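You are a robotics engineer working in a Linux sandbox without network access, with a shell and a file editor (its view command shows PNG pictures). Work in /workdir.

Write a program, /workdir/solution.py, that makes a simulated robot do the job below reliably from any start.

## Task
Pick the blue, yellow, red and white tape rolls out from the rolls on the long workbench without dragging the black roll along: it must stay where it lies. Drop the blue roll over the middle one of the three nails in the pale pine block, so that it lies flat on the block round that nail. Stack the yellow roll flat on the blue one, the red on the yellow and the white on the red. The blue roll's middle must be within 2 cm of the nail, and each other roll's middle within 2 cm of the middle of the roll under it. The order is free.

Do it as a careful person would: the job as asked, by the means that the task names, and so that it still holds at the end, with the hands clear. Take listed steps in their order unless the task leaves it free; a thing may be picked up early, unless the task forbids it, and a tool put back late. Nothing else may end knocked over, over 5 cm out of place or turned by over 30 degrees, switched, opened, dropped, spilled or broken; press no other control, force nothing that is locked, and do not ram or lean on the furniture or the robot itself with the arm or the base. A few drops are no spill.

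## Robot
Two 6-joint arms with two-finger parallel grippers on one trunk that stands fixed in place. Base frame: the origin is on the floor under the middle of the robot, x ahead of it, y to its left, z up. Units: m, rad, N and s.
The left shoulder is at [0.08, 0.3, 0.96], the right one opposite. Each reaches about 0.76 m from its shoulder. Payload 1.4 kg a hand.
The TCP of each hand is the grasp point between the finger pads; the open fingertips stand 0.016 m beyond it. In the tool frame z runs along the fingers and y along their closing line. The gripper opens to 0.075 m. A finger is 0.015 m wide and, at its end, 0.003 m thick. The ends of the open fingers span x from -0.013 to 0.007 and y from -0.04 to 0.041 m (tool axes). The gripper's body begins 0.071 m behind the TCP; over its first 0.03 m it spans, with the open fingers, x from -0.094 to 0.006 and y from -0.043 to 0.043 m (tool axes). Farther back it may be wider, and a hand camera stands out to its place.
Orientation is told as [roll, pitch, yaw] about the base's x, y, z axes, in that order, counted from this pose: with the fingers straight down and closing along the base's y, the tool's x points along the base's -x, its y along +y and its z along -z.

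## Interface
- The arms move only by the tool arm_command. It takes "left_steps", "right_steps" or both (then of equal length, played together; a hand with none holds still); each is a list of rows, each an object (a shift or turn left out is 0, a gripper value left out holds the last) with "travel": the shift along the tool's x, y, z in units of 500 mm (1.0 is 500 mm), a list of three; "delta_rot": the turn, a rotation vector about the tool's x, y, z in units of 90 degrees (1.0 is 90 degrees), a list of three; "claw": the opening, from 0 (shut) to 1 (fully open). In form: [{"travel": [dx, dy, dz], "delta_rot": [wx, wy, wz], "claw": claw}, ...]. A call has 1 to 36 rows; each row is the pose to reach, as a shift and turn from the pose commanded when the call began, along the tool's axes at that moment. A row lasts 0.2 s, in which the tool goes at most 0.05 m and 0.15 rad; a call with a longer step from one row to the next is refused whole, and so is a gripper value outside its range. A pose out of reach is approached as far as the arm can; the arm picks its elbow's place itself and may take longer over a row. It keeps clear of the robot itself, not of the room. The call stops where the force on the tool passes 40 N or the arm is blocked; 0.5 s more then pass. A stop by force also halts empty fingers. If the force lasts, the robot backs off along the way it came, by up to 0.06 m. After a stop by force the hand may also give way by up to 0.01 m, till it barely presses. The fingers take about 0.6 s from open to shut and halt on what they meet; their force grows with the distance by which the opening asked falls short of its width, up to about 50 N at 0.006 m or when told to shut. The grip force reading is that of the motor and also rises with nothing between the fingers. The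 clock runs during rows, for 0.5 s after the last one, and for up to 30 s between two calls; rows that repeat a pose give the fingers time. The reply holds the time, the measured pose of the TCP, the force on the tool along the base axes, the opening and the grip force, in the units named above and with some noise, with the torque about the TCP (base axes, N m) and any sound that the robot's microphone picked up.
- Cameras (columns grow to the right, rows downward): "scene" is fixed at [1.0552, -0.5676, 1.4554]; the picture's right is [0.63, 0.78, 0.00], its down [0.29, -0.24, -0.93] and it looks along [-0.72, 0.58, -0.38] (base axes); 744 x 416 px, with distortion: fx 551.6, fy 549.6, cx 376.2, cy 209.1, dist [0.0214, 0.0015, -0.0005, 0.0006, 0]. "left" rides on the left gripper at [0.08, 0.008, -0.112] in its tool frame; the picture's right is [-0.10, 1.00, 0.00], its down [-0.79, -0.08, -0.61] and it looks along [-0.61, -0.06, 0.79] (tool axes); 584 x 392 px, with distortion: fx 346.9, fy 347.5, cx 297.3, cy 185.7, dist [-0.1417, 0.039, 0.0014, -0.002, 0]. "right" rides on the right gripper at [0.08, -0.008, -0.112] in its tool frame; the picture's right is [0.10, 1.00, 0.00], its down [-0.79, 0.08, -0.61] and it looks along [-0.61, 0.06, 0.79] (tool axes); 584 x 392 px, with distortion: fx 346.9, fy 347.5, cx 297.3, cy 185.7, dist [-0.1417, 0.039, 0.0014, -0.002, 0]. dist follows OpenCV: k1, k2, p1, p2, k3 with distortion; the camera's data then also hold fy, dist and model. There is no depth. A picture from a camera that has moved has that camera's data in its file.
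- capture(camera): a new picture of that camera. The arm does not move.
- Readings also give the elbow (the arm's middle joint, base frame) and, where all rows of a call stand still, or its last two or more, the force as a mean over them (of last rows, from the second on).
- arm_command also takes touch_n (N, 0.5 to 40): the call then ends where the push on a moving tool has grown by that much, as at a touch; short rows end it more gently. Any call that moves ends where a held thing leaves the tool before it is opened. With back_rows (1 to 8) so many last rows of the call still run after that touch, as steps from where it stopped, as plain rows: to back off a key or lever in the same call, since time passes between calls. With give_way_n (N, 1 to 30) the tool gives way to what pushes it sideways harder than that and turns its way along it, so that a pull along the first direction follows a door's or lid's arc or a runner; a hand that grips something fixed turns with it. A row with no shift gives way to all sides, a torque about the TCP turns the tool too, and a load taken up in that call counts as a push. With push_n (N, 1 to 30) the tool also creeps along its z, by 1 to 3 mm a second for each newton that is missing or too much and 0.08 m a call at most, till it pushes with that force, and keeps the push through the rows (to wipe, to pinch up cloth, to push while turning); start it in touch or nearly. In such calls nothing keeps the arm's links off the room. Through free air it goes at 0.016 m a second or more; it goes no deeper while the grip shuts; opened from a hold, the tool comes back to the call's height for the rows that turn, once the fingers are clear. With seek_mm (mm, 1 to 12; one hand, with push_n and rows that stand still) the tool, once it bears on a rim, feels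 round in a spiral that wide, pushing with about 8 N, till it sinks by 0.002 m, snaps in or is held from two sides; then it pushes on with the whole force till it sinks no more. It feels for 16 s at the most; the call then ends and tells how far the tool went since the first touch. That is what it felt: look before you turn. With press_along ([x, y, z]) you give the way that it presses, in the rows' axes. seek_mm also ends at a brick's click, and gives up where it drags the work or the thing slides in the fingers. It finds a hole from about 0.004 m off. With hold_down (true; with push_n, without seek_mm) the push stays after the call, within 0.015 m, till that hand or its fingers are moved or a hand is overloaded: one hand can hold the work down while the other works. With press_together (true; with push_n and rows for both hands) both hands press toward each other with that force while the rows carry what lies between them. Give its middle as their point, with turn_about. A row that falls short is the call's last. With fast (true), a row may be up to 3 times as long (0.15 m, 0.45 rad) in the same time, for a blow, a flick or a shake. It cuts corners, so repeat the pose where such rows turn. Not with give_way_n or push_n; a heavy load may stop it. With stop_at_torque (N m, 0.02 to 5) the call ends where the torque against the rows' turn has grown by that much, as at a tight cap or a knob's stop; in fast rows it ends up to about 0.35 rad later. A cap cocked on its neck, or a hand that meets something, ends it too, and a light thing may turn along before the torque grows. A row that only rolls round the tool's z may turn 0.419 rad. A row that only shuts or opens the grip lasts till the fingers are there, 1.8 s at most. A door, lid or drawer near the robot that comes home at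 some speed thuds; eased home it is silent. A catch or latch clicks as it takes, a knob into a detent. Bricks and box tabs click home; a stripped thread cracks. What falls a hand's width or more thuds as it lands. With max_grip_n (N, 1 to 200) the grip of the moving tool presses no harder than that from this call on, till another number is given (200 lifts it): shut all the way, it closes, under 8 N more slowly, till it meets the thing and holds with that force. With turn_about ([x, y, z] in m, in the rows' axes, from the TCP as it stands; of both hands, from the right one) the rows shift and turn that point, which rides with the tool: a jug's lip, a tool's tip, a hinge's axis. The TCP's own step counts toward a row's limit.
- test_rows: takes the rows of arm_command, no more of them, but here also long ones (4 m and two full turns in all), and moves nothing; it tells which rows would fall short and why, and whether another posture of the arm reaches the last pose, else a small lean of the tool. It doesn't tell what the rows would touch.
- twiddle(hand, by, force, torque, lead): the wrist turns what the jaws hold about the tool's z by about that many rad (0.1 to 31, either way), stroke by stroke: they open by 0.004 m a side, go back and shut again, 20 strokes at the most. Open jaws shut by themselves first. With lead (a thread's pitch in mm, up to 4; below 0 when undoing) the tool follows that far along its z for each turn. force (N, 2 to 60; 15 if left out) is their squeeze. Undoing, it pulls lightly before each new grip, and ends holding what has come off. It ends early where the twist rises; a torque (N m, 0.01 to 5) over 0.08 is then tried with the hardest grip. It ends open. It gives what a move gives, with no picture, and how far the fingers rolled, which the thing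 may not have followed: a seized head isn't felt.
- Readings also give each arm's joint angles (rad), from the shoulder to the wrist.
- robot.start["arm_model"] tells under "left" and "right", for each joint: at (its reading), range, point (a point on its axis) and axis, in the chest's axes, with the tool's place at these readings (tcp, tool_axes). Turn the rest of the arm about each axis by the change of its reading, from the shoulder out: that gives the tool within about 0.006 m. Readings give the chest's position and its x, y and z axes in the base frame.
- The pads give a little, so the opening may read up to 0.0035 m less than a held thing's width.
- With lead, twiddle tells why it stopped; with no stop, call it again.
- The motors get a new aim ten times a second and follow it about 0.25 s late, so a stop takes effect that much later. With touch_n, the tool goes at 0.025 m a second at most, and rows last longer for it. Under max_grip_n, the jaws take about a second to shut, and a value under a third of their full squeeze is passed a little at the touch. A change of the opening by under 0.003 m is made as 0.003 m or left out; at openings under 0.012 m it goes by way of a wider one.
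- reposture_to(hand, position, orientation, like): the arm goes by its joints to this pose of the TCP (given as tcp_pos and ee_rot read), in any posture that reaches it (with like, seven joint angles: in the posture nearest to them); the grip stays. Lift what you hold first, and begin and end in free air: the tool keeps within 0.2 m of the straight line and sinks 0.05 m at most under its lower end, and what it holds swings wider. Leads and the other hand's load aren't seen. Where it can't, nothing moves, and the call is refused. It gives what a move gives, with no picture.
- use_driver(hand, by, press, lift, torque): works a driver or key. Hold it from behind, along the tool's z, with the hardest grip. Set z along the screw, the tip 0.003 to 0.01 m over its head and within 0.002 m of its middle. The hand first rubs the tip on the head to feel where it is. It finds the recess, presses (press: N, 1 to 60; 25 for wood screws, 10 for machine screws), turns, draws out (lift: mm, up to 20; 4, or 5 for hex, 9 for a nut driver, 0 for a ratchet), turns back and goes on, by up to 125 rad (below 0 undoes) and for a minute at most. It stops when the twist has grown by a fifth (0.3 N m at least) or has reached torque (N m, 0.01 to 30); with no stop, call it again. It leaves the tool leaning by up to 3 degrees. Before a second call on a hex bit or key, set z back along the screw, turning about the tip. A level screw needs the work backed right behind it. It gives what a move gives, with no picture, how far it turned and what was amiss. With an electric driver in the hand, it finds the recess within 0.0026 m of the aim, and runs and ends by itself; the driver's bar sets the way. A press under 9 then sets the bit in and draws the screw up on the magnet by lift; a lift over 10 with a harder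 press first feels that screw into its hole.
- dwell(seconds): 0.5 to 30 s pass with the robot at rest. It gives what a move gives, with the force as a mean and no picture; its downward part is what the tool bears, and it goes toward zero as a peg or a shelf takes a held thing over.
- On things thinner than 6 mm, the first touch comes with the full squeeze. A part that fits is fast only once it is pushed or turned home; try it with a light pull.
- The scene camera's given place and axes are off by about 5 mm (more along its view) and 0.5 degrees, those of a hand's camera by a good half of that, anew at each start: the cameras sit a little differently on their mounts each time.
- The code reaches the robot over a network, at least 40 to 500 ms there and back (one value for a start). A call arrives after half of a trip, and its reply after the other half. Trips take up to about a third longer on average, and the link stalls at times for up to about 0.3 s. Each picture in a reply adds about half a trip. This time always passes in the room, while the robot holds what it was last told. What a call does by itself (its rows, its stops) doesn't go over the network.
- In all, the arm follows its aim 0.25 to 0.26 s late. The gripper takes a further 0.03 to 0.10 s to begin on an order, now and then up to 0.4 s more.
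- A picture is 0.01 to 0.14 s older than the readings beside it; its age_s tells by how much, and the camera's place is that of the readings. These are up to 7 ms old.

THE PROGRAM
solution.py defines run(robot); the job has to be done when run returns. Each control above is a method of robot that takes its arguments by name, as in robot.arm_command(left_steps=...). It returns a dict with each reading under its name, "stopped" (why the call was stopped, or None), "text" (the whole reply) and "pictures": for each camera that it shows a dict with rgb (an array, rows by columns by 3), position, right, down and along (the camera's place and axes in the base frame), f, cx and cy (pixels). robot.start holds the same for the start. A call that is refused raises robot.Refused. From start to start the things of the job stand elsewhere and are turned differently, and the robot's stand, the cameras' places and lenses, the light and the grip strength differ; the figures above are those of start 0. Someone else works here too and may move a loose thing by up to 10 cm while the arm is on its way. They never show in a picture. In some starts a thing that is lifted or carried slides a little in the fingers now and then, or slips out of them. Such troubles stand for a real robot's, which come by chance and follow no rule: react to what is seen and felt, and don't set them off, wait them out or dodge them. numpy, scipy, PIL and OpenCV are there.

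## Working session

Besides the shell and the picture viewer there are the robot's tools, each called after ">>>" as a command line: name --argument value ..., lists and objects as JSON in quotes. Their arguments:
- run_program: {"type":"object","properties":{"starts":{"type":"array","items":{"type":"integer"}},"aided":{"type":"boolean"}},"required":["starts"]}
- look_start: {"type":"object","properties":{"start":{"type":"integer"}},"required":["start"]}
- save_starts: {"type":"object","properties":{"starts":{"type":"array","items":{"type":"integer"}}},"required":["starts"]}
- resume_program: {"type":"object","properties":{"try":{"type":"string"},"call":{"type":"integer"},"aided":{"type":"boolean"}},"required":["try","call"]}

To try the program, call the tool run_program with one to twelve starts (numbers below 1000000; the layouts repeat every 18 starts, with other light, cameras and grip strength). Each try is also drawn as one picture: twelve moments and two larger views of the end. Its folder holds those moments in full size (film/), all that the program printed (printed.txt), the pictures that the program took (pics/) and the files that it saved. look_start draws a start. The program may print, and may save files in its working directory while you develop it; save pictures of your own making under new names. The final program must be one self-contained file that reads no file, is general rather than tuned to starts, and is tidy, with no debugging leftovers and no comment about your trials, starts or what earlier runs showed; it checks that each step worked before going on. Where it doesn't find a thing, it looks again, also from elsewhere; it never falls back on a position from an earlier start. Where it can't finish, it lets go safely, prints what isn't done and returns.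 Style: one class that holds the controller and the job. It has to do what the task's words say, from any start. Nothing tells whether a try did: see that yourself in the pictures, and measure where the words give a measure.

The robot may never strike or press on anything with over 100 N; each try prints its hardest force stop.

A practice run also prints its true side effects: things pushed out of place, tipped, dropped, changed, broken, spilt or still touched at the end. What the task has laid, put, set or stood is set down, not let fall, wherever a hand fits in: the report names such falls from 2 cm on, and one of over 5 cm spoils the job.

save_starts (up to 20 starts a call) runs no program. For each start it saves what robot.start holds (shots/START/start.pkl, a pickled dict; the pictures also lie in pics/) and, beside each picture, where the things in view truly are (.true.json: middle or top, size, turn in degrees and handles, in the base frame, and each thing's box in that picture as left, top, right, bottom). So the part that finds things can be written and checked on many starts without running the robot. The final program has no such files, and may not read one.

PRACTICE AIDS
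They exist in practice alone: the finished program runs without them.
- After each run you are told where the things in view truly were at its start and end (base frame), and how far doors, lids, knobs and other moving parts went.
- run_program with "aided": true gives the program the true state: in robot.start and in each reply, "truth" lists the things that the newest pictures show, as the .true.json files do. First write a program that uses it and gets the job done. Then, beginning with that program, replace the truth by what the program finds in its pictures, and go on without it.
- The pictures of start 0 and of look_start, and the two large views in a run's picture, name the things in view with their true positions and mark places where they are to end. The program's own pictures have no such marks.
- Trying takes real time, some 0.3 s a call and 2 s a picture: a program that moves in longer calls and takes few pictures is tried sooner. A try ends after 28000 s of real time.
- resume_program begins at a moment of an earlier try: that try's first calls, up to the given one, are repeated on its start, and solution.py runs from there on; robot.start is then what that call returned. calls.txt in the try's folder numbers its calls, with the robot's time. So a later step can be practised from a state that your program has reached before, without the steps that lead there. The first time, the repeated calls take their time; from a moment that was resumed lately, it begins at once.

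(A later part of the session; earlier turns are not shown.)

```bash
    middle, a, b = (sample(view.pale, pixels + s * normals * width[..., None]) for s in (0, -1, 1))
    dip = (np.minimum(a, b) - middle) / (0.15 * np.maximum(np.minimum(a, b), 30))
    return (np.clip(dip, -0.3, 1) * in_sight(view, pixels, 6)).mean(-1)


def block_edges(block, eye):
    """Samples of the block's edges that face the eye, with their directions."""
    axes = turn(UP * block[3])
    facing = (eye - block[:3]) @ axes
    parts = []
    for i, j, k in ((0, 1, 2), (1, 0, 2), (2, 0, 1)):
        for a, b in grid([-1, 1], [-1, 1]):
            if a * facing[j] > BLOCK[j] / 2 or b * facing[k] > BLOCK[k] / 2:
                middle = block[:3] + axes[:, j] * a * BLOCK[j] / 2 + axes[:, k] * b * BLOCK[k] / 2
                parts.append(along(middle + np.outer([-1, 1], axes[:, i]) * (BLOCK[i] / 2 - 0.003), 0.006))
    return np.vstack([p for p, _ in parts]), np.vstack([d for _, d in parts])


def edge_scores(view, points, directions):
    """How much the picture shows an edge through each point in its direction."""
    pixels, normals = image_normals(view, points, directions)
    steps = []
    for way in (normals, normals[..., ::-1] * [1, -1]):
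        change = sample(view.lab, pixels + 2 * way) - sample(view.lab, pixels - 2 * way)
        steps.append(np.linalg.norm(change, axis=-1))
    return np.clip((steps[0] - steps[1]) / 6, -1, 1) * in_sight(view, pixels, 4)


def block_score(view, block):
    return (nail_scores(view, nail_feet(block)).mean()
            + edge_scores(view, *block_edges(block, view.eye)).mean())


def search_block(view, xs, ys, z, yaws):
    """The block's best pose over these evenly spaced places and these yaws, and its score."""
    step, rim = xs[1] - xs[0], int(NAIL_PITCH / (xs[1] - xs[0])) + 1
    wide = [np.arange(-rim, len(a) + rim) * step + a[0] for a in (xs, ys)]
    nails = nail_scores(view, grid(*wide, [z + BLOCK[2] / 2])).reshape(len(wide[0]), -1).astype(np.float32)
    nails = cv2.dilate(nails, np.ones((2, 2), np.uint8)) * 0.5 + nails * 0.5
    shifts = np.round(NAIL_PITCH / step * np.c_[np.cos(yaws), np.sin(yaws)]).astype(int)
    sums = np.array([sum(nails[rim + s * i:rim + s * i + len(xs), rim + s * j:rim + s * j + len(ys)]
                         for s in (-1, 0, 1)) for i, j in shifts])
    chosen = []
    for index in np.argsort(-sums, axis=None)[:4000]:
        k, i, j = np.unravel_index(index, sums.shape)
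        block = np.array([xs[i], ys[j], z, yaws[k]])
        if all(np.abs((block - other) * [1, 1, 1, 0.07]).max() > 0.006 for other in chosen):
            chosen.append(block)
            if len(chosen) == 60:
                break
    chosen.sort(key=lambda block: -block_score(view, block))
    return max((polish_block(view, block) for block in chosen[:4]), key=lambda found: found[1])


def polish_block(view, block):
    """Climbs from a rough pose of the block to the nearest best one."""
    ray = unit(block[:3] - view.eye)
    moves = np.r_[np.diag([1, 1, 1, 10]), [np.r_[ray * 1.5, 0]], [np.r_[unit(ray * [1, 1, 0]) * 1.5, 0]]]
    start, score = block, block_score(view, block)
    for step in (0.004, 0.002, 0.002, 0.001, 0.001):
        for move in np.r_[moves, -moves]:
            trial = block + step * move
            trial_score = block_score(view, trial) if abs(trial[2] - start[2]) < 0.008 else -1
            if trial_score > score:
                block, score = trial, trial_score
    return block, score


def search_bench_edge(view):
    """The bench's front edge as x at y = 0 and its slope, and the score of that line."""
    lines = grid(np.arange(0.38, 0.66, 0.002), span(0.12, 0.01))
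    ys = np.arange(-0.45, 0.45, 0.01)
    top = np.stack(np.broadcast_arrays(lines[:, :1] + lines[:, 1:] * ys, ys, BENCH_Z), -1)
    upper, lower = (project(view, top - UP * (BENCH_THICK + d)) for d in (-0.005, 0.005))
    seen = in_sight(view, upper) & in_sight(view, lower)
    ends = (sample(view.colours["wood"], upper) - sample(view.colours["wood"], lower)) * seen
    crease = edge_scores(view, top, np.array([0.0, 1.0, 0.0]))
    scores = (ends + 0.4 * crease).sum(1) / np.maximum(seen.sum(1), 25)
    return lines[scores.argmax()], scores.max()


# ---------------------------------------------------------------------------------- contour fitting

def roll_contour(name, roll, eye):
    """Samples of the roll's outline and bore as the eye sees them: points, directions, outward ways."""
    axis = roll_axis(roll)
    height = (eye - roll[:3]) @ axis
    axis, height = axis * np.sign(height + 1e-9), abs(height)
    flat = eye - roll[:3] - axis * height
    front = unit(flat)
    side = np.cross(axis, front)
    edge = np.arccos(min(RADIUS[name] / np.linalg.norm(flat), 0.9))
    near, far = np.linspace(-edge, edge, 27)[1:-1], np.linspace(edge, 2 * np.pi - edge, 27)[1:-1]
    half = ROLL_H / 2 - BEVEL
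    parts = []

    def rim(angles, radius, level, lean, bevel):
        radial = np.outer(np.cos(angles), front) + np.outer(np.sin(angles), side)
        points, directions = roll[:3] + radius * radial + level * axis, np.cross(axis, radial)
        outward = unit(np.cross(directions, points - eye))
        outward *= np.sign((outward * (radial * lean[0] + axis * lean[1])).sum(1))[:, None]
        parts.append((points + bevel * outward, directions, outward))

    rim(near, RADIUS[name] - BEVEL, -half, (1, -1), BEVEL)
    rim(far if height > half else near, RADIUS[name] - BEVEL, half, (1, 1), BEVEL)
    if height - half > 0.12 * np.linalg.norm(flat):
        rim(np.arange(24) * np.pi / 12, BORE[name], ROLL_H / 2, (-1, 0), 0)
    for angle in (-edge, edge):
        radial = np.cos(angle) * front + np.sin(angle) * side
        points = roll[:3] + RADIUS[name] * radial + np.outer(np.linspace(-0.85, 0.85, 12) * half, axis)
        parts.append((points, np.tile(axis, (12, 1)), np.tile(radial, (12, 1))))
    return [np.vstack(column) for column in zip(*parts)]


def best_offsets(strength, offsets, reach):
    """Where each profile peaks, favouring the expected place, and how far that peak is trusted."""
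    index = (strength * np.exp(-0.5 * (offsets / reach) ** 2)).argmax(1)
    peak = np.take_along_axis(strength, index[:, None], 1)[:, 0]
    return offsets[index], np.clip(peak, 0, 1) * (np.abs(offsets[index]) < reach - 0.1)


def match_contour(view, name, things, reach):
    """Pairs the visible samples of a thing with the picture.

    Returns their points, image normals, the offsets at which the picture shows them, and weights.
    """
    thing, offsets = things[name], span(reach, 0.25)
    if name == "block":
        points, directions = block_edges(thing, view.eye)
        pins = (nail_feet(thing)[:, None] + np.outer(np.linspace(0.12, 0.8, 12), UP) * NAIL_H).reshape(-1, 3)
        is_pin = np.arange(len(points) + len(pins)) >= len(points)
        points, directions = np.r_[points, pins], np.r_[directions, np.tile(UP, (len(pins), 1))]
        pixels, normals = image_normals(view, points, directions)
    else:
        points, directions, outward = roll_contour(name, thing, view.eye)
        pixels, normals = image_normals(view, points, directions)
        normals *= np.sign(((project(view, points + 1e-4 * outward) - pixels) * normals).sum(1))[:, None]
    seen = in_sight(view, pixels + normals * (reach + 1)) & in_sight(view, pixels - normals * (reach + 1))
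    for other in things:
        if other != name:
            seen &= ~behind(points, view.eye, other, things[other])
    points, pixels, normals = points[seen], pixels[seen], normals[seen]

    step = np.linalg.norm(profiles(view.lab, pixels, normals, offsets + 0.75)
                          - profiles(view.lab, pixels, normals, offsets - 0.75), axis=-1)
    if name == "block":
        strength, is_pin = step / 8, is_pin[seen]
        width = 1.2 + view.f[0] * 0.0015 / np.linalg.norm(thing[:3] - view.eye)
        core = sum(profiles(view.pale, pixels, normals, offsets + s * width) for s in (-0.3, 0, 0.3)) / 3
        a, b = (profiles(view.pale, pixels, normals, offsets + s * (width + 0.5)) for s in (-1, 1))
        strength[is_pin] = np.maximum((a + b) / 2 - core - 0.3 * np.abs(a - b), 0)[is_pin] / 6
        found, weights = best_offsets(strength, offsets, reach)
        return points, normals, found, weights * np.where(is_pin, 1.5, 0.6)
    inner, outer = (profiles(view.colours[name], pixels, normals, offsets + d) for d in (-2.5, 2.5))
    return (points, normals, *best_offsets(step / 8 * np.clip(inner - outer + 0.15, 0.1, 0.8) / 0.8, offsets, reach))


def pixel_gradient(view, points, normals):
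    """How far each point's image moves along its normal when the point moves along x, y and z."""
    moved = project(view, points[:, None] + 1e-5 * np.eye(3)) - project(view, points)[:, None]
    return (moved * normals[:, None]).sum(-1) / 1e-5


def camera_jacobian(view, points, gradient):
    return np.c_[-np.cross(points - view.eye, gradient) @ view.axes, -gradient]


def state_jacobian(view, camera, name, thing, points, gradient):
    """The gradient of each point's measure with respect to the whole filter state."""
    jacobian = np.zeros((len(points), STATE_SIZE))
    jacobian[:, SLOT[camera]] = camera_jacobian(view, points, gradient)
    spin = np.cross(points - thing[:3], gradient)
    jacobian[:, SLOT[name]] = np.c_[gradient, spin[:, 2:] if name == "block" else spin[:, :2]]
    return jacobian


def finger_points(points, opening, side):
    return (points + [0, opening / 2, 0]) * [1, side, 1]


def fit_mount(views, given):
    """The camera's true pose on its hand, from the outline of the open fingers in these views."""
    parts = [along(finger_points(FINGER_OUTLINE, FULL_OPEN, side)[::side], 0.002) for side in (-1, 1)]
    points, directions = np.vstack([p for p, _ in parts]), np.vstack([d for _, d in parts])
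    view = SimpleNamespace(**{**vars(views[0]), "eye": given[0], "axes": given[1]})
    pixels, normals = image_normals(view, points, directions)
    tips = project(view, np.array([[0, -0.04, 0], [0, 0.04, 0]]))
    if (normals * (pixels - tips[(points[:, 1] > 0).astype(int)])).sum() < 0:
        directions = -directions
    pale = np.mean([v.pale for v in views], 0)
    prior = np.diag(1 / np.array([0.005] * 3 + [0.003] * 3) ** 2)
    error = np.zeros(6)
    for reach in (18, 14, 10, 7, 5, 3, 2, 2):
        pixels, normals = image_normals(view, points, directions)
        offsets = span(reach, 0.25)
        rise = profiles(pale, pixels, normals, offsets + 0.75) - profiles(pale, pixels, normals, offsets - 0.75)
        found, weights = best_offsets(rise / 10, offsets, reach)
        weights /= 1 + (found / (0.3 * reach)) ** 2
        jacobian = camera_jacobian(view, points, pixel_gradient(view, points, normals))
        error += np.linalg.solve(prior + jacobian.T * weights @ jacobian, jacobian.T @ (weights * found) - prior @ error)
        view.eye, view.axes = given[0] + error[3:], given[1] @ turn(error[:3])
    return (view.eye, view.axes), weights.mean()


def hand_mask(view, mount, opening, margin):
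    """The pixels that the camera's own gripper covers."""
    local = SimpleNamespace(**{**vars(view), "eye": mount[0], "axes": mount[1]})
    shapes = [finger_points(np.r_[FINGER_OUTLINE, FINGER_ROOT], opening, side) for side in (-1, 1)]
    shapes.append(np.array([[0.006, -0.064, -0.062], [0.006, 0.064, -0.062], [0, 0.064, -0.1], [0, -0.064, -0.1]]))
    mask = np.zeros_like(view.hand)
    for shape in shapes:
        cv2.fillPoly(mask, [np.round(project(local, along(np.r_[shape, shape[:1]], 0.003)[0])).astype(np.int32)], 1)
    return cv2.dilate(mask, cv2.getStructuringElement(cv2.MORPH_ELLIPSE, (2 * margin + 1,) * 2))

E
cat > src/c_sight.py <<'E'

# ---------------------------------------------------------------------------------- the robot and its job

class TapeStacker:
    def __init__(self, robot):
        self.robot = robot
        self.reading = robot.start
        self.given_mount, self.mount, self.mount_views, self.aim, self.arm = {}, {}, {}, {}, {}
        for hand in HANDS:
            place, axes = self.read_pose(hand)
            view = make_view(robot.start["pictures"][hand])
            self.given_mount[hand] = self.mount[hand] = (axes.T @ (view.eye - place), axes.T @ view.axes)
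            self.mount_views[hand] = []
            self.aim[hand] = (place, axes)
        self.state = np.zeros(STATE_SIZE)
        self.cov = np.eye(STATE_SIZE)
        for hand in HANDS:
            self.loosen(hand, [0.04] * 3 + [0.007] * 3)
        self.loosen("scene", [0.009] * 3 + [0.008] * 3)
        self.known = set()
        self.last_eye = {}
        self.edge = None
        self.grip = None
        self.sighted = {}

    def read_pose(self, hand):
        axes = Rotation.from_euler("xyz", self.reading[hand + "_ee_rot"]).as_matrix() @ TOOL_DOWN
        return np.array(self.reading[hand + "_tcp_pos"], float), axes

    # ------------------------------------------------------------------------------ seeing

    def thing(self, name):
        return self.state[SLOT[name]].copy()

    def things(self):
        return {name: self.thing(name) for name in SLOT if name in self.known}

    def loosen(self, name, sigmas):
        """Forgets what the filter has learnt about one camera or thing."""
        self.cov[SLOT[name], :] = self.cov[:, SLOT[name]] = 0
        self.cov[SLOT[name], SLOT[name]] = np.diag(np.square(sigmas))

    def drift(self, name, sigmas):
        self.cov[SLOT[name], SLOT[name]] += np.diag(np.square(sigmas))

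    def put(self, name, pose, tilt=0.004):
        """Enters a thing afresh at about this pose."""
        self.state[SLOT[name]] = pose
        self.loosen(name, [0.03, 0.03, 0.0005, 0.1] if name == "block" else [0.03] * 3 + [tilt] * 2)
        self.known.add(name)

    def aim_view(self, view, camera):
        error = self.thing(camera)
        view.axes, view.eye = view.read_axes @ turn(error[:3]), view.read_eye + error[3:]

    def take_view(self, camera):
        view = make_view(self.robot.capture(camera=camera)["pictures"][camera])
        if camera in HANDS:
            opening = self.reading[camera + "_opening"]
            if opening > FULL_OPEN - 0.001 and len(self.mount_views[camera]) < 3:
                mount, quality = fit_mount(self.mount_views[camera] + [view], self.given_mount[camera])
                if quality > 0.55:
                    self.mount[camera] = mount
                    self.mount_views[camera].append(view)
            view.hand = hand_mask(view, self.mount[camera], opening, 2 if self.mount_views[camera] else 12)
            way = min(np.linalg.norm(view.eye - self.last_eye.get(camera, view.eye)) / 0.12, 1.0)
            self.drift(camera, [0.0015 + 0.006 * way] * 3 + [0.0005 + 0.002 * way] * 3)
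            self.last_eye[camera] = view.eye
        self.aim_view(view, camera)
        view.colours = colour_maps(view)
        return view

    def visible_share(self, view, name):
        """The share of a known thing's outline that this view should show."""
        things = self.things()
        points = (block_edges(things[name], view.eye) if name == "block"
                  else roll_contour(name, things[name], view.eye))[0]
        seen = in_sight(view, project(view, points))
        for other in things:
            if other != name:
                seen &= ~behind(points, view.eye, other, things[other])
        return seen.mean()

    def sighting(self, view, camera, name, middle):
        """Jacobian, residual and noise of seeing a thing's middle at this place in the view."""
        thing = self.thing(name)
        ray = unit(middle - view.eye)
        jacobian = state_jacobian(view, camera, name, thing, np.tile(thing[:3], (3, 1)), np.eye(3))
        distance = np.linalg.norm(middle - view.eye)
        noise = (0.0015 + 0.004 * distance) ** 2 * np.eye(3) + (0.04 * distance) ** 2 * np.outer(ray, ray)
        return jacobian, middle - thing[:3], noise

    def surprise(self, view, camera, name, middle):
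        jacobian, residual, noise = self.sighting(view, camera, name, middle)
        return np.sqrt(residual @ np.linalg.solve(jacobian @ self.cov @ jacobian.T + noise, residual))

    def spot_roll(self, view, camera, name, seek):
        """Looks for a roll where it is expected and, if need be, all over the bench."""
        things = self.things()
        if name in things and self.visible_share(view, name) > 0.2:
            jacobian = self.sighting(view, camera, name, things[name][:3])[0]
            spread = np.clip(3 * np.sqrt(np.diag(jacobian @ self.cov @ jacobian.T)), 0.006, 0.04)
            middles = things[name][:3] + grid(*[span(s, 0.003 + s / 10) for s in spread])
            middle, score = search_roll(view, name, middles, roll_axis(things[name]), things)
            if score > 0.12 + 0.4 * self.visible_share(view, name) and self.surprise(view, camera, name, middle) < 4:
                return middle, score, False
        if seek:
            rough = self.cov[SLOT[camera], SLOT[camera]].trace() > 0.03 ** 2
            heights = BENCH_Z + np.arange(-0.02 if rough else 0.004, 0.145, 0.006)
            middles = grid(np.arange(0.42, 0.86, 0.006), np.arange(-0.5, 0.56, 0.006), heights)
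            middle, score = search_roll(view, name, middles, UP, things)
            if score > 0.5:
                return middle, score, name not in things or self.surprise(view, camera, name, middle) > 4
        return None, 0.0, False

    def spot_block(self, view, seek):
        """Looks for the block where it is expected and, if asked, all over the bench."""
        block, score, moved = None, 0.0, False
        if "block" in self.known and self.visible_share(view, "block") > 0.25:
            block, score = polish_block(view, self.thing("block"))
        if seek and score < 1.1:
            other, other_score = search_block(view, np.arange(0.42, 0.82, 0.002), np.arange(-0.46, 0.46, 0.002),
                                              BENCH_Z + BLOCK[2] / 2, np.radians(np.arange(0, 180, 2)))
            if other_score > max(score + 0.2, 0.7):
                block, score, moved = other, other_score, True
        return (block, score, moved) if score > 0.4 else (None, score, False)

    def fit(self, view, camera, sightings):
        """One filter update from the contours of the sighted things; returns how well each one fits."""
        prior, information = self.state.copy(), np.linalg.inv(self.cov)
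        matrix, vector = information.copy(), np.zeros(STATE_SIZE)
        for name, pose in sightings.items():
            jacobian, residual, noise = self.sighting(view, camera, name, pose[:3])
            matrix += jacobian.T @ np.linalg.solve(noise, jacobian)
            vector += jacobian.T @ np.linalg.solve(noise, residual)
        self.state += np.linalg.solve(matrix, vector)
        quality = {}
        for reach in (9, 7, 5, 4, 3, 2.5, 2, 2):
            self.aim_view(view, camera)
            things = self.things()
            matrix, vector = information.copy(), information @ (prior - self.state)
            for name in sightings:
                points, normals, found, weights = match_contour(view, name, things, reach)
                weights = weights / (1 + (found / max(0.35 * reach, 0.8)) ** 2)
                jacobian = state_jacobian(view, camera, name, things[name], points, pixel_gradient(view, points, normals))
                matrix += jacobian.T * weights @ jacobian / 4
                vector += jacobian.T @ (weights * found) / 4
                quality[name] = (weights.sum() / max(len(weights), 20), len(weights))
            self.state += np.linalg.solve(matrix, vector)
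        self.cov = np.linalg.inv(matrix)
        self.aim_view(view, camera)
        return quality

    def look(self, camera, seek=()):
        """Takes a picture and updates all that it shows; things in seek are searched for anywhere."""
        view = self.take_view(camera)
        for name in self.known:
            self.drift(name, [0.0003, 0.0003, 0, 0.002] if name == "block" else [0.0003] * 3 + [0, 0])
        self.sighted = {}
        sightings = {}
        for name in RADIUS:
            middle, score, moved = self.spot_roll(view, camera, name, name in seek)
            if moved:
                self.put(name, np.r_[middle, 0, 0])
            if middle is not None:
                sightings[name] = middle
                self.sighted[name] = [round(score, 2), moved]
        before = self.state.copy(), self.cov.copy()
        quality = self.fit(view, camera, sightings)
        block, score, moved = self.spot_block(view, "block" in seek)
        if block is not None:
            self.sighted["block"] = [round(score, 2), moved]
            fitted = self.state.copy()
            self.state, self.cov = before
            if moved:
                self.put("block", np.r_[block[:2], BENCH_Z + BLOCK[2] / 2, block[3]])
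            seen = {name: fitted[SLOT[name]][:3] for name in sightings} | {"block": block[:3]}
            eye, axes = view.eye, view.axes
            self.aim_view(view, camera)
            quality = self.fit(view, camera, {n: view.eye + view.axes @ axes.T @ (p - eye) for n, p in seen.items()})
        for name in quality:
            self.sighted[name] += [round(quality[name][0], 2), quality[name][1]]
        return view
E
cat > lib.py <<'E'
import glob,pickle,numpy as np,cv2,time
np.set_printoptions(suppress=True,linewidth=170)
def load(parts='*'):
    ns={}
    for f in sorted(glob.glob(f'/workdir/src/{parts}_*.py')): exec(compile(open(f).read(),f,'exec'),ns)
    return ns
def overlay(S,J,view):
    im=np.clip(view.rgb[...,::-1],0,255).astype(np.uint8).copy(); im[view.hand>0]=im[view.hand>0]//2+[0,0,40]
    th=J.things()
    for n in th:
        P=S['match_contour'](view,n,th,2)[0]
        for u in S['project'](view,P): cv2.circle(im,tuple(np.round(u*16).astype(int).tolist()),10,(0,255,0) if n in J.sighted else (255,0,255),-1,cv2.LINE_AA,4)
    return im
COL={.072:'blue',.068:'yellow',.066:'red',.061:'white',.071:'black'}
def truth(T):
    o={}
    for t in T:
        if t['name']=='tape roll': o.setdefault(COL.get(t['size'][1],'?'),np.array(t['centre']))
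        if t['name']=='pine block': o['block']=np.r_[t['centre'],np.radians(t['yaw'])]
    return o
E
cat > t_vis.py <<'E'
from lib import *
from mont import sheet
import sys
S=load('[abc]')
class R: pass
ims=[]
for s in sys.argv[1:]:
    L=pickle.load(open(f'runs/005_start{s}/log.pkl','rb'));r=R();r.start=L[0]['r'];J=S['TapeStacker'](r);T={}
    for e in L: T.update(truth(e['r'].get('truth',[])))
    for e in L[1:]:
        if 'time' in e['r']: J.reading=e['r'];continue
        if e['tag'] in('homecap',) or 'claw' in e['tag']: continue
        c=list(e['r']['pictures'])[0];r.capture=lambda camera:e['r'];t0=time.time()
        seek=[n for n in (('blue','yellow','red','block') if c=='scene' else list(S['RADIUS'])+['block']) if n not in J.known]
        v=J.look(c,seek); ed=S['search_bench_edge'](v) if e['tag']=='bothcap' else None
        print(s,e['tag'][:-3],c,'%.1fs'%(time.time()-t0),' '.join(f"{n[:3]}{'*' if x[1] else ''}:{x[0]:.2f}/{x[2]:.2f}" for n,x in J.sighted.items()),np.round(np.r_[ed[0],ed[1]],3) if ed else '')
        ims.append(overlay(S,J,v)[(216 if c=='scene' else 0):][:200,-584:])
    d={n:(J.thing(n)[:3]-T[n][:3])*1e3 for n in J.known};m=np.mean(list(d.values()),0)
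    print('   ERR mean',np.round(m,1),{n:np.round(x-m,1).tolist() for n,x in d.items()},'yaw %.1f'%((np.degrees(J.thing('block')[3]-T['block'][3])+90)%180-90),[len(x) for x in J.mount_views.values()])
sheet(ims[:21],3,'pics/m.png',.85)
E
python3 t_vis.py 23 19 31 18 20 26 34 35
```

```text
23 s scene 1.4s red*:0.59/0.73 blo*:1.75/0.67 
23 both left 1.2s blu*:1.00/0.94 yel*:0.64/0.93 whi*:0.61/0.90 blo:0.43/0.44 [0.514 0.    1.252]
23 block left 0.4s blo:1.49/0.46 
23 heap left 0.5s blu:1.00/0.94 yel:0.59/0.92 whi:0.56/0.92 bla*:0.63/0.74 blo:1.56/0.44 
23 both right 0.4s blu:0.99/0.94 yel:0.68/0.87 red:0.35/0.93 whi:0.50/0.72 blo:1.56/0.60 [0.516 0.    1.44 ]
23 block right 0.3s blu:0.99/0.93 yel:0.74/0.88 whi:0.39/0.83 blo:1.62/0.53 
23 heap right 0.3s blu:1.00/0.89 yel:0.79/0.90 red:0.45/0.94 whi:0.42/0.73 bla:0.37/0.83 blo:0.54/0.62 
   ERR mean [2.2 0.5 0.4] {'black': [-0.1, 0.1, 0.1], 'yellow': [0.1, -0.4, 0.4], 'red': [1.1, 0.5, -0.8], 'block': [-0.5, -0.5, -0.4], 'blue': [0.0, 0.3, 0.3], 'white': [-0.5, 0.0, 0.5]} yaw -0.1 [3, 3]
19 s scene 1.3s red*:0.53/0.76 blo*:1.71/0.66 
19 both left 1.1s blu*:0.98/0.91 blo:0.73/0.63 [0.464 0.    0.909]
19 block left 0.7s blu:0.45/0.88 blo:1.72/0.68 
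19 heap left 0.8s blu:1.00/0.91 whi*:0.53/0.69 blo:1.20/0.65 
19 both right 0.7s blu:0.95/0.93 yel*:0.72/0.90 red:0.51/0.85 blo:1.47/0.73 [0.464 0.    1.26 ]
19 block right 0.6s blu:0.96/0.90 yel:0.71/0.73 red:0.55/0.95 blo:1.66/0.65 
19 heap right 0.4s blu:0.96/0.87 yel:0.80/0.87 red:0.45/0.96 
   ERR mean [ 5.2 -1.7  0.7] {'yellow': [-1.1, -1.4, 1.0], 'red': [0.8, 1.0, -0.7], 'block': [1.1, -1.4, -0.7], 'blue': [-0.2, 0.9, 0.0], 'white': [-0.6, 0.9, 0.5]} yaw 0.1 [3, 3]
31 s scene 1.5s blu*:0.54/0.68 red*:0.58/0.74 blo*:1.97/0.71 
31 both left 1.0s blu:1.00/0.95 whi*:0.50/0.71 blo:0.46/0.22 [ 0.468 -0.05   1.244]
31 block left 0.4s blo:1.79/0.56 
31 heap left 0.5s blu:1.00/0.94 yel*:0.62/0.93 whi:0.54/0.96 bla*:0.60/0.78 
31 both right 0.4s blu:0.99/0.91 yel:0.68/0.77 red:0.52/0.96 whi:0.59/0.63 blo:1.38/0.63 [ 0.464 -0.01   1.468]
31 block right 0.3s blu:0.99/0.91 yel:0.74/0.83 red:0.56/0.95 whi:0.43/0.64 blo:1.60/0.62 
31 heap right 0.1s blu:1.00/0.89 yel:0.79/0.86 red:0.49/0.94 whi:0.37/0.79 bla:0.30/0.81 
   ERR mean [ 2.3  5.2 -1. ] {'black': [-0.9, 0.9, -0.3], 'yellow': [-0.0, -0.3, -0.3], 'red': [0.2, 0.6, 0.1], 'block': [1.2, -2.0, 1.0], 'blue': [-0.8, 0.5, 0.0], 'white': [0.3, 0.3, -0.5]} yaw 0.7 [3, 3]
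18 s scene 1.4s blu*:0.60/0.71 yel*:0.58/0.73 red*:0.55/0.72 blo*:1.45/0.60 
18 both left 0.7s blu:1.00/0.86 blo:0.99/0.48 [0.454 0.01  1.397]
18 block left 0.5s blo:1.46/0.67 
18 heap left 0.7s blu:1.00/0.90 yel:0.66/0.93 whi*:0.57/0.92 bla*:0.51/0.66 blo:1.84/0.60 
18 both right 0.4s blu:0.98/0.94 yel:0.65/0.81 whi:0.55/0.78 blo:1.32/0.55 [ 0.462 -0.02   0.968]
18 block right 0.3s blu:0.98/0.94 yel:0.70/0.80 red:0.56/0.94 whi:0.49/0.88 blo:1.49/0.50 
18 heap right 0.1s blu:0.99/0.87 yel:0.79/0.84 red:0.48/0.97 whi:0.46/0.80 bla:0.33/0.84 
   ERR mean [-0.4  7.3  0.5] {'black': [-0.5, 0.9, -0.2], 'yellow': [0.1, -0.3, 0.0], 'red': [0.5, 0.8, -0.0], 'block': [0.7, -1.6, -0.5], 'blue': [-0.4, 0.4, 0.3], 'white': [-0.4, -0.2, 0.4]} yaw -0.4 [3, 3]
20 s scene 1.3s blu*:0.50/0.41 yel*:0.60/0.75 blo*:1.81/0.71 
20 both left 1.0s blu:0.89/0.91 whi*:0.53/0.78 [ 0.506 -0.05   1.268]
20 block left 0.6s  
20 heap left 0.6s blu:1.00/0.92 yel:0.65/0.87 whi:0.57/0.91 bla*:0.57/0.67 
20 both right 0.5s blu:0.97/0.94 yel:0.75/0.90 red*:0.51/0.95 whi:0.54/0.84 [ 0.508 -0.05   1.233]
20 block right 0.2s blu:0.98/0.95 yel:0.76/0.90 red:0.59/0.96 whi:0.50/0.79 
20 heap right 0.2s blu:1.00/0.91 yel:0.79/0.95 red:0.43/0.97 bla:0.36/0.83 
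   ERR mean [ 1.1  9.1 -7.2] {'black': [-2.9, 2.8, -1.1], 'yellow': [-1.2, 1.6, -0.9], 'red': [0.9, 4.5, -2.7], 'block': [5.6, -13.1, 7.3], 'blue': [-1.4, 2.3, -1.3], 'white': [-1.0, 1.8, -1.2]} yaw 0.2 [3, 3]
26 s scene 1.3s blu*:0.93/0.78 yel*:0.58/0.51 blo*:1.70/0.60 
26 both left 0.9s blo:0.50/0.28 [0.448 0.02  1.156]
26 block left 0.7s blo:0.46/0.29 
26 heap left 0.8s whi*:0.51/0.55 blo:0.52/0.39 
26 both right 0.8s blu:0.81/0.90 yel:0.70/0.79 red*:0.54/0.92 [0.49  0.02  1.051]
26 block right 0.5s blu:0.97/0.88 yel:0.59/0.80 red:0.58/0.87 blo:1.59/0.67 
26 heap right 0.4s blu:0.93/0.90 yel:0.77/0.78 red:0.48/0.95 
   ERR mean [ 2.2 14.7  0. ] {'yellow': [3.7, 2.5, -0.0], 'red': [5.5, 4.2, -0.3], 'block': [3.3, -0.7, -0.0], 'blue': [3.5, 3.8, 0.2], 'white': [-16.1, -9.9, 0.2]} yaw 0.8 [3, 3]
34 s scene 1.2s blu*:0.91/0.86 red*:0.56/0.74 blo*:1.49/0.51 
34 both left 1.1s blu:1.00/0.92 yel*:0.52/0.82 blo:0.44/0.11 [0.504 0.02  1.283]
34 block left 0.6s  
34 heap left 0.6s blu:0.98/0.89 yel:0.54/0.84 whi*:0.53/0.91 blo:0.41/0.13 
34 both right 0.8s blu:1.00/0.93 yel:0.73/0.95 red:0.47/0.97 whi:0.64/0.83 [0.506 0.02  1.339]
34 block right 0.5s blu:0.99/0.94 yel:0.76/0.97 red:0.51/0.96 whi:0.56/0.73 
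34 heap right 0.5s blu:1.00/0.94 yel:0.79/0.93 red:0.37/0.98 whi:0.64/0.82 
   ERR mean [-0.2 -8.  -2.2] {'yellow': [-0.6, -3.2, -0.2], 'red': [1.0, -2.4, -1.7], 'block': [1.9, 11.4, 2.2], 'blue': [-0.5, -2.6, -0.5], 'white': [-1.7, -3.2, 0.2]} yaw -0.4 [3, 3]
35 s scene 1.2s yel*:0.58/0.48 red*:0.60/0.80 blo*:1.76/0.65 
35 both left 0.9s blu*:1.00/0.93 yel:0.33/0.94 blo:1.58/0.62 [0.462 0.    1.137]
35 block left 0.5s blo:1.59/0.66 
35 heap left 0.8s blu:1.00/0.95 yel:0.50/0.93 whi*:0.55/0.94 bla*:0.55/0.75 blo:1.43/0.62 
35 both right 0.4s blu:1.00/0.93 yel:0.62/0.86 red:0.52/0.96 whi:0.64/0.81 blo:1.36/0.63 [ 0.464 -0.01   1.255]
35 block right 0.3s blu:0.98/0.93 yel:0.72/0.90 red:0.54/0.97 whi:0.52/0.74 blo:1.53/0.58 
35 heap right 0.2s blu:0.98/0.87 yel:0.79/0.88 red:0.49/0.95 whi:0.47/0.81 bla:0.30/0.79 
   ERR mean [ 3.2  5.2 -0.1] {'black': [-0.6, 0.3, -0.1], 'red': [0.6, 0.8, -0.4], 'block': [0.8, -1.3, 0.0], 'yellow': [0.0, -0.2, 0.1], 'white': [-0.5, -0.1, 0.2], 'blue': [-0.4, 0.5, 0.2]} yaw -0.0 [3, 3]
```

```bash
cd /workdir; ls -la . src runs; cat src/a_head.py
```

```text
.:
total 124
drwxr-xr-x  7 agent agent  4096 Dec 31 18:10 .
drwxr-xr-x 22 root  root   4096 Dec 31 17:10 ..
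-rw-r--r--  1 agent agent  6631 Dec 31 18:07 cal1.out
-rw-r--r--  1 agent agent  4455 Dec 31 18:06 cal1.py
-rw-r--r--  1 agent agent  2720 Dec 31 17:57 cal2.py
-rw-r--r--  1 agent agent  1674 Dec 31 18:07 col.py
-rw-r--r--  1 agent agent  1774 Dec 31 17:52 ctl.py
-rw-r--r--  1 agent agent  1559 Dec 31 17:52 ex1.py
-rw-r--r--  1 agent agent  1255 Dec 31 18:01 ex2.py
-rw-r--r--  1 agent agent 11059 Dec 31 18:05 facc.pkl
-rw-r--r--  1 agent agent  1721 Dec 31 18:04 fing.py
-rw-r--r--  1 agent agent  2518 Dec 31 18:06 fing2.py
-rw-r--r--  1 agent agent  1871 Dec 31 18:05 fing3.py
-rw-r--r--  1 agent agent  2312 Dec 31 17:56 geo.py
-rw-r--r--  1 agent agent  1713 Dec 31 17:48 kin.py
-rw-r--r--  1 agent agent   932 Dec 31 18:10 lib.py
-rw-r--r--  1 agent agent   855 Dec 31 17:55 mont.py
drwxr-xr-x  2 agent agent  4096 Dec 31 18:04 pics
-rw-r--r--  1 agent agent   625 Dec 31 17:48 reach.py
drwxr-xr-x 14 agent agent  4096 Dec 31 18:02 runs
drwxr-xr-x 20 agent agent  4096 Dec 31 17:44 shots
-rw-r--r--  1 agent agent  4742 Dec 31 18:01 solution.py
drwxr-xr-x  2 agent agent  4096 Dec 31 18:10 src
drwxr-xr-x  3 agent agent  4096 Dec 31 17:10 start0
-rw-r--r--  1 agent agent  1314 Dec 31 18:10 t_vis.py
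-rw-r--r--  1 agent agent  1111 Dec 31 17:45 tab.py

runs:
total 56
drwxr-xr-x 14 agent agent 4096 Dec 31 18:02 .
drwxr-xr-x  7 agent agent 4096 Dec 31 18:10 ..
drwxr-xr-x  3 agent agent 4096 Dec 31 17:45 002_start1
drwxr-xr-x  4 agent agent 4096 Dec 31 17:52 003_start0
drwxr-xr-x  4 agent agent 4096 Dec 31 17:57 004_start0
drwxr-xr-x  4 agent agent 4096 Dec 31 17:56 004_start4
drwxr-xr-x  4 agent agent 4096 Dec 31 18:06 005_start18
drwxr-xr-x  4 agent agent 4096 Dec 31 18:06 005_start19
drwxr-xr-x  4 agent agent 4096 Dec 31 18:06 005_start20
drwxr-xr-x  4 agent agent 4096 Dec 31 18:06 005_start23
drwxr-xr-x  4 agent agent 4096 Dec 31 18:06 005_start26
drwxr-xr-x  4 agent agent 4096 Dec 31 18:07 005_start31
drwxr-xr-x  4 agent agent 4096 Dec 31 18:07 005_start34
drwxr-xr-x  4 agent agent 4096 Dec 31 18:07 005_start35

src:
total 48
drwxr-xr-x 2 agent agent  4096 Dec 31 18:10 .
drwxr-xr-x 7 agent agent  4096 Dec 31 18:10 ..
-rw-r--r-- 1 agent agent  4405 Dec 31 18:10 a_head.py
-rw-r--r-- 1 agent agent 18869 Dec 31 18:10 b_vision.py
-rw-r--r-- 1 agent agent  9611 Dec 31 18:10 c_sight.py
"""Stack the blue, yellow, red and white tape rolls round the middle nail of the pine block.

Sight: every picture is matched against models of the rolls, the block and its nails.  One
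Kalman filter holds their places together with the pose error of each camera, so a hand is
steered by where it truly is rather than by where its motors read it.

Motion: the work lies near the end of the arms' reach, so a hand must lean, and it has to keep
that lean from pick to place for the roll to stay flat.  A planner picks the hand, the lean and
the headings that keep clear of everything; where none serves both ends, the roll is set down
on a free spot of the bench and gripped anew.
"""
from types import SimpleNamespace

import cv2
import numpy as np
from scipy.spatial.transform import Rotation

# The things of the job (m).
ORDER = ("blue", "yellow", "red", "white")
RADIUS = {"blue": 0.0329, "yellow": 0.0314, "red": 0.0302, "white": 0.0282, "black": 0.0324}
BORE = {"blue": 0.0199, "yellow": 0.0186, "red": 0.0182, "white": 0.0166, "black": 0.0192}
ROLL_H = 0.019
BEVEL = 0.001
BLOCK = np.array([0.22, 0.08, 0.06])
NAIL_PITCH = 0.07
NAIL_H = 0.025
BENCH_Z = 0.93
BENCH_THICK = 0.04

HANDS = ("left", "right")
UP = np.array([0.0, 0.0, 1.0])
TOOL_DOWN = np.diag([-1.0, 1.0, -1.0])
FULL_OPEN = 0.075

# Outline of a finger as its camera sees it: tool x, distance outside the pad, tool z.
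FINGER_OUTLINE = np.array([
    [-26.9, 0.4, -12], [-21.4, 0.4, -3], [-14.6, 0.4, 6], [-7.6, 0.4, 13.5], [-5.3, 0.4, 15.8],
    [5.8, 0.4, 16], [5.8, 3.0, 16], [5.8, 3.5, 13.5], [5.8, 5.6, 2], [5.8, 6.8, -6],
    [5.8, 9.6, -16], [5.8, 14.9, -28]]) / 1000
FINGER_ROOT = np.array([[6.4, 23, -50], [6.4, 25, -66], [-55, 25, -66], [-55, 0.4, -58]]) / 1000

# Filter state.  Camera: turn (own axes), shift.  Block: middle, yaw.  Roll: middle, tilt.
SLOT = {"left": slice(0, 6), "right": slice(6, 12), "scene": slice(12, 18), "block": slice(18, 22)}
SLOT.update({name: slice(22 + 5 * i, 27 + 5 * i) for i, name in enumerate(RADIUS)})
STATE_SIZE = 47


# ---------------------------------------------------------------------------------- geometry

def turn(vector):
    return Rotation.from_rotvec(vector).as_matrix()


def turn_vector(matrix):
    return Rotation.from_matrix(matrix).as_rotvec()


def unit(v):
    return v / np.maximum(np.linalg.norm(v, axis=-1, keepdims=True), 1e-12)


def ramp(value, zero, one):
    return np.clip((value - zero) / (one - zero), 0, 1)


def grid(*axes):
    return np.stack(np.meshgrid(*axes, indexing="ij"), -1).reshape(-1, len(axes))


def span(half, step):
    return np.arange(-int(half / step + 0.5), int(half / step + 0.5) + 1) * step


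def along(points, pitch):
    """Evenly spaced samples of a polyline, with the direction at each."""
    samples, directions = [], []
    for a, b in zip(points[:-1], points[1:]):
        count = max(1, round(np.linalg.norm(b - a) / pitch))
        samples.append(a + np.outer((np.arange(count) + 0.5) / count, b - a))
        directions.append(np.tile(unit(b - a), (count, 1)))
    return np.vstack(samples), np.vstack(directions)


def roll_axis(roll):
    return turn([roll[3], roll[4], 0]) @ UP


def nail_feet(block):
    way = np.array([np.cos(block[3]), np.sin(block[3]), 0])
    return block[:3] + UP * BLOCK[2] / 2 + np.outer([-1, 0, 1], way) * NAIL_PITCH


def slab_crossing(start, step, half):
    step = np.where(np.abs(step) < 1e-9, 1e-9, step)
    a, b = (-half - start) / step, (half - start) / step
    return np.minimum(a, b), np.maximum(a, b)


def behind(points, eye, name, thing):
    """Which of the points the named thing hides from the eye."""
    if name == "block":
        axes = turn(UP * thing[3])
        near, far = slab_crossing((points - thing[:3]) @ axes, (eye - points) @ axes, BLOCK / 2 - 0.001)
        near, far = near.max(-1), far.min(-1)
    else:
        axes = turn([thing[3], thing[4], 0])
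        start, step = (points - thing[:3]) @ axes, (eye - points) @ axes
        near, far = slab_crossing(start[..., 2], step[..., 2], ROLL_H / 2 - 0.001)
        a = (step[..., :2] ** 2).sum(-1) + 1e-12
        b = (start[..., :2] * step[..., :2]).sum(-1)
        root = np.sqrt(np.maximum(b * b - a * ((start[..., :2] ** 2).sum(-1) - (RADIUS[name] + 0.001) ** 2), 0))
        near, far = np.maximum(near, (-b - root) / a), np.minimum(far, (-b + root) / a)
    return np.maximum(near, 0) < np.minimum(far, 1)
```

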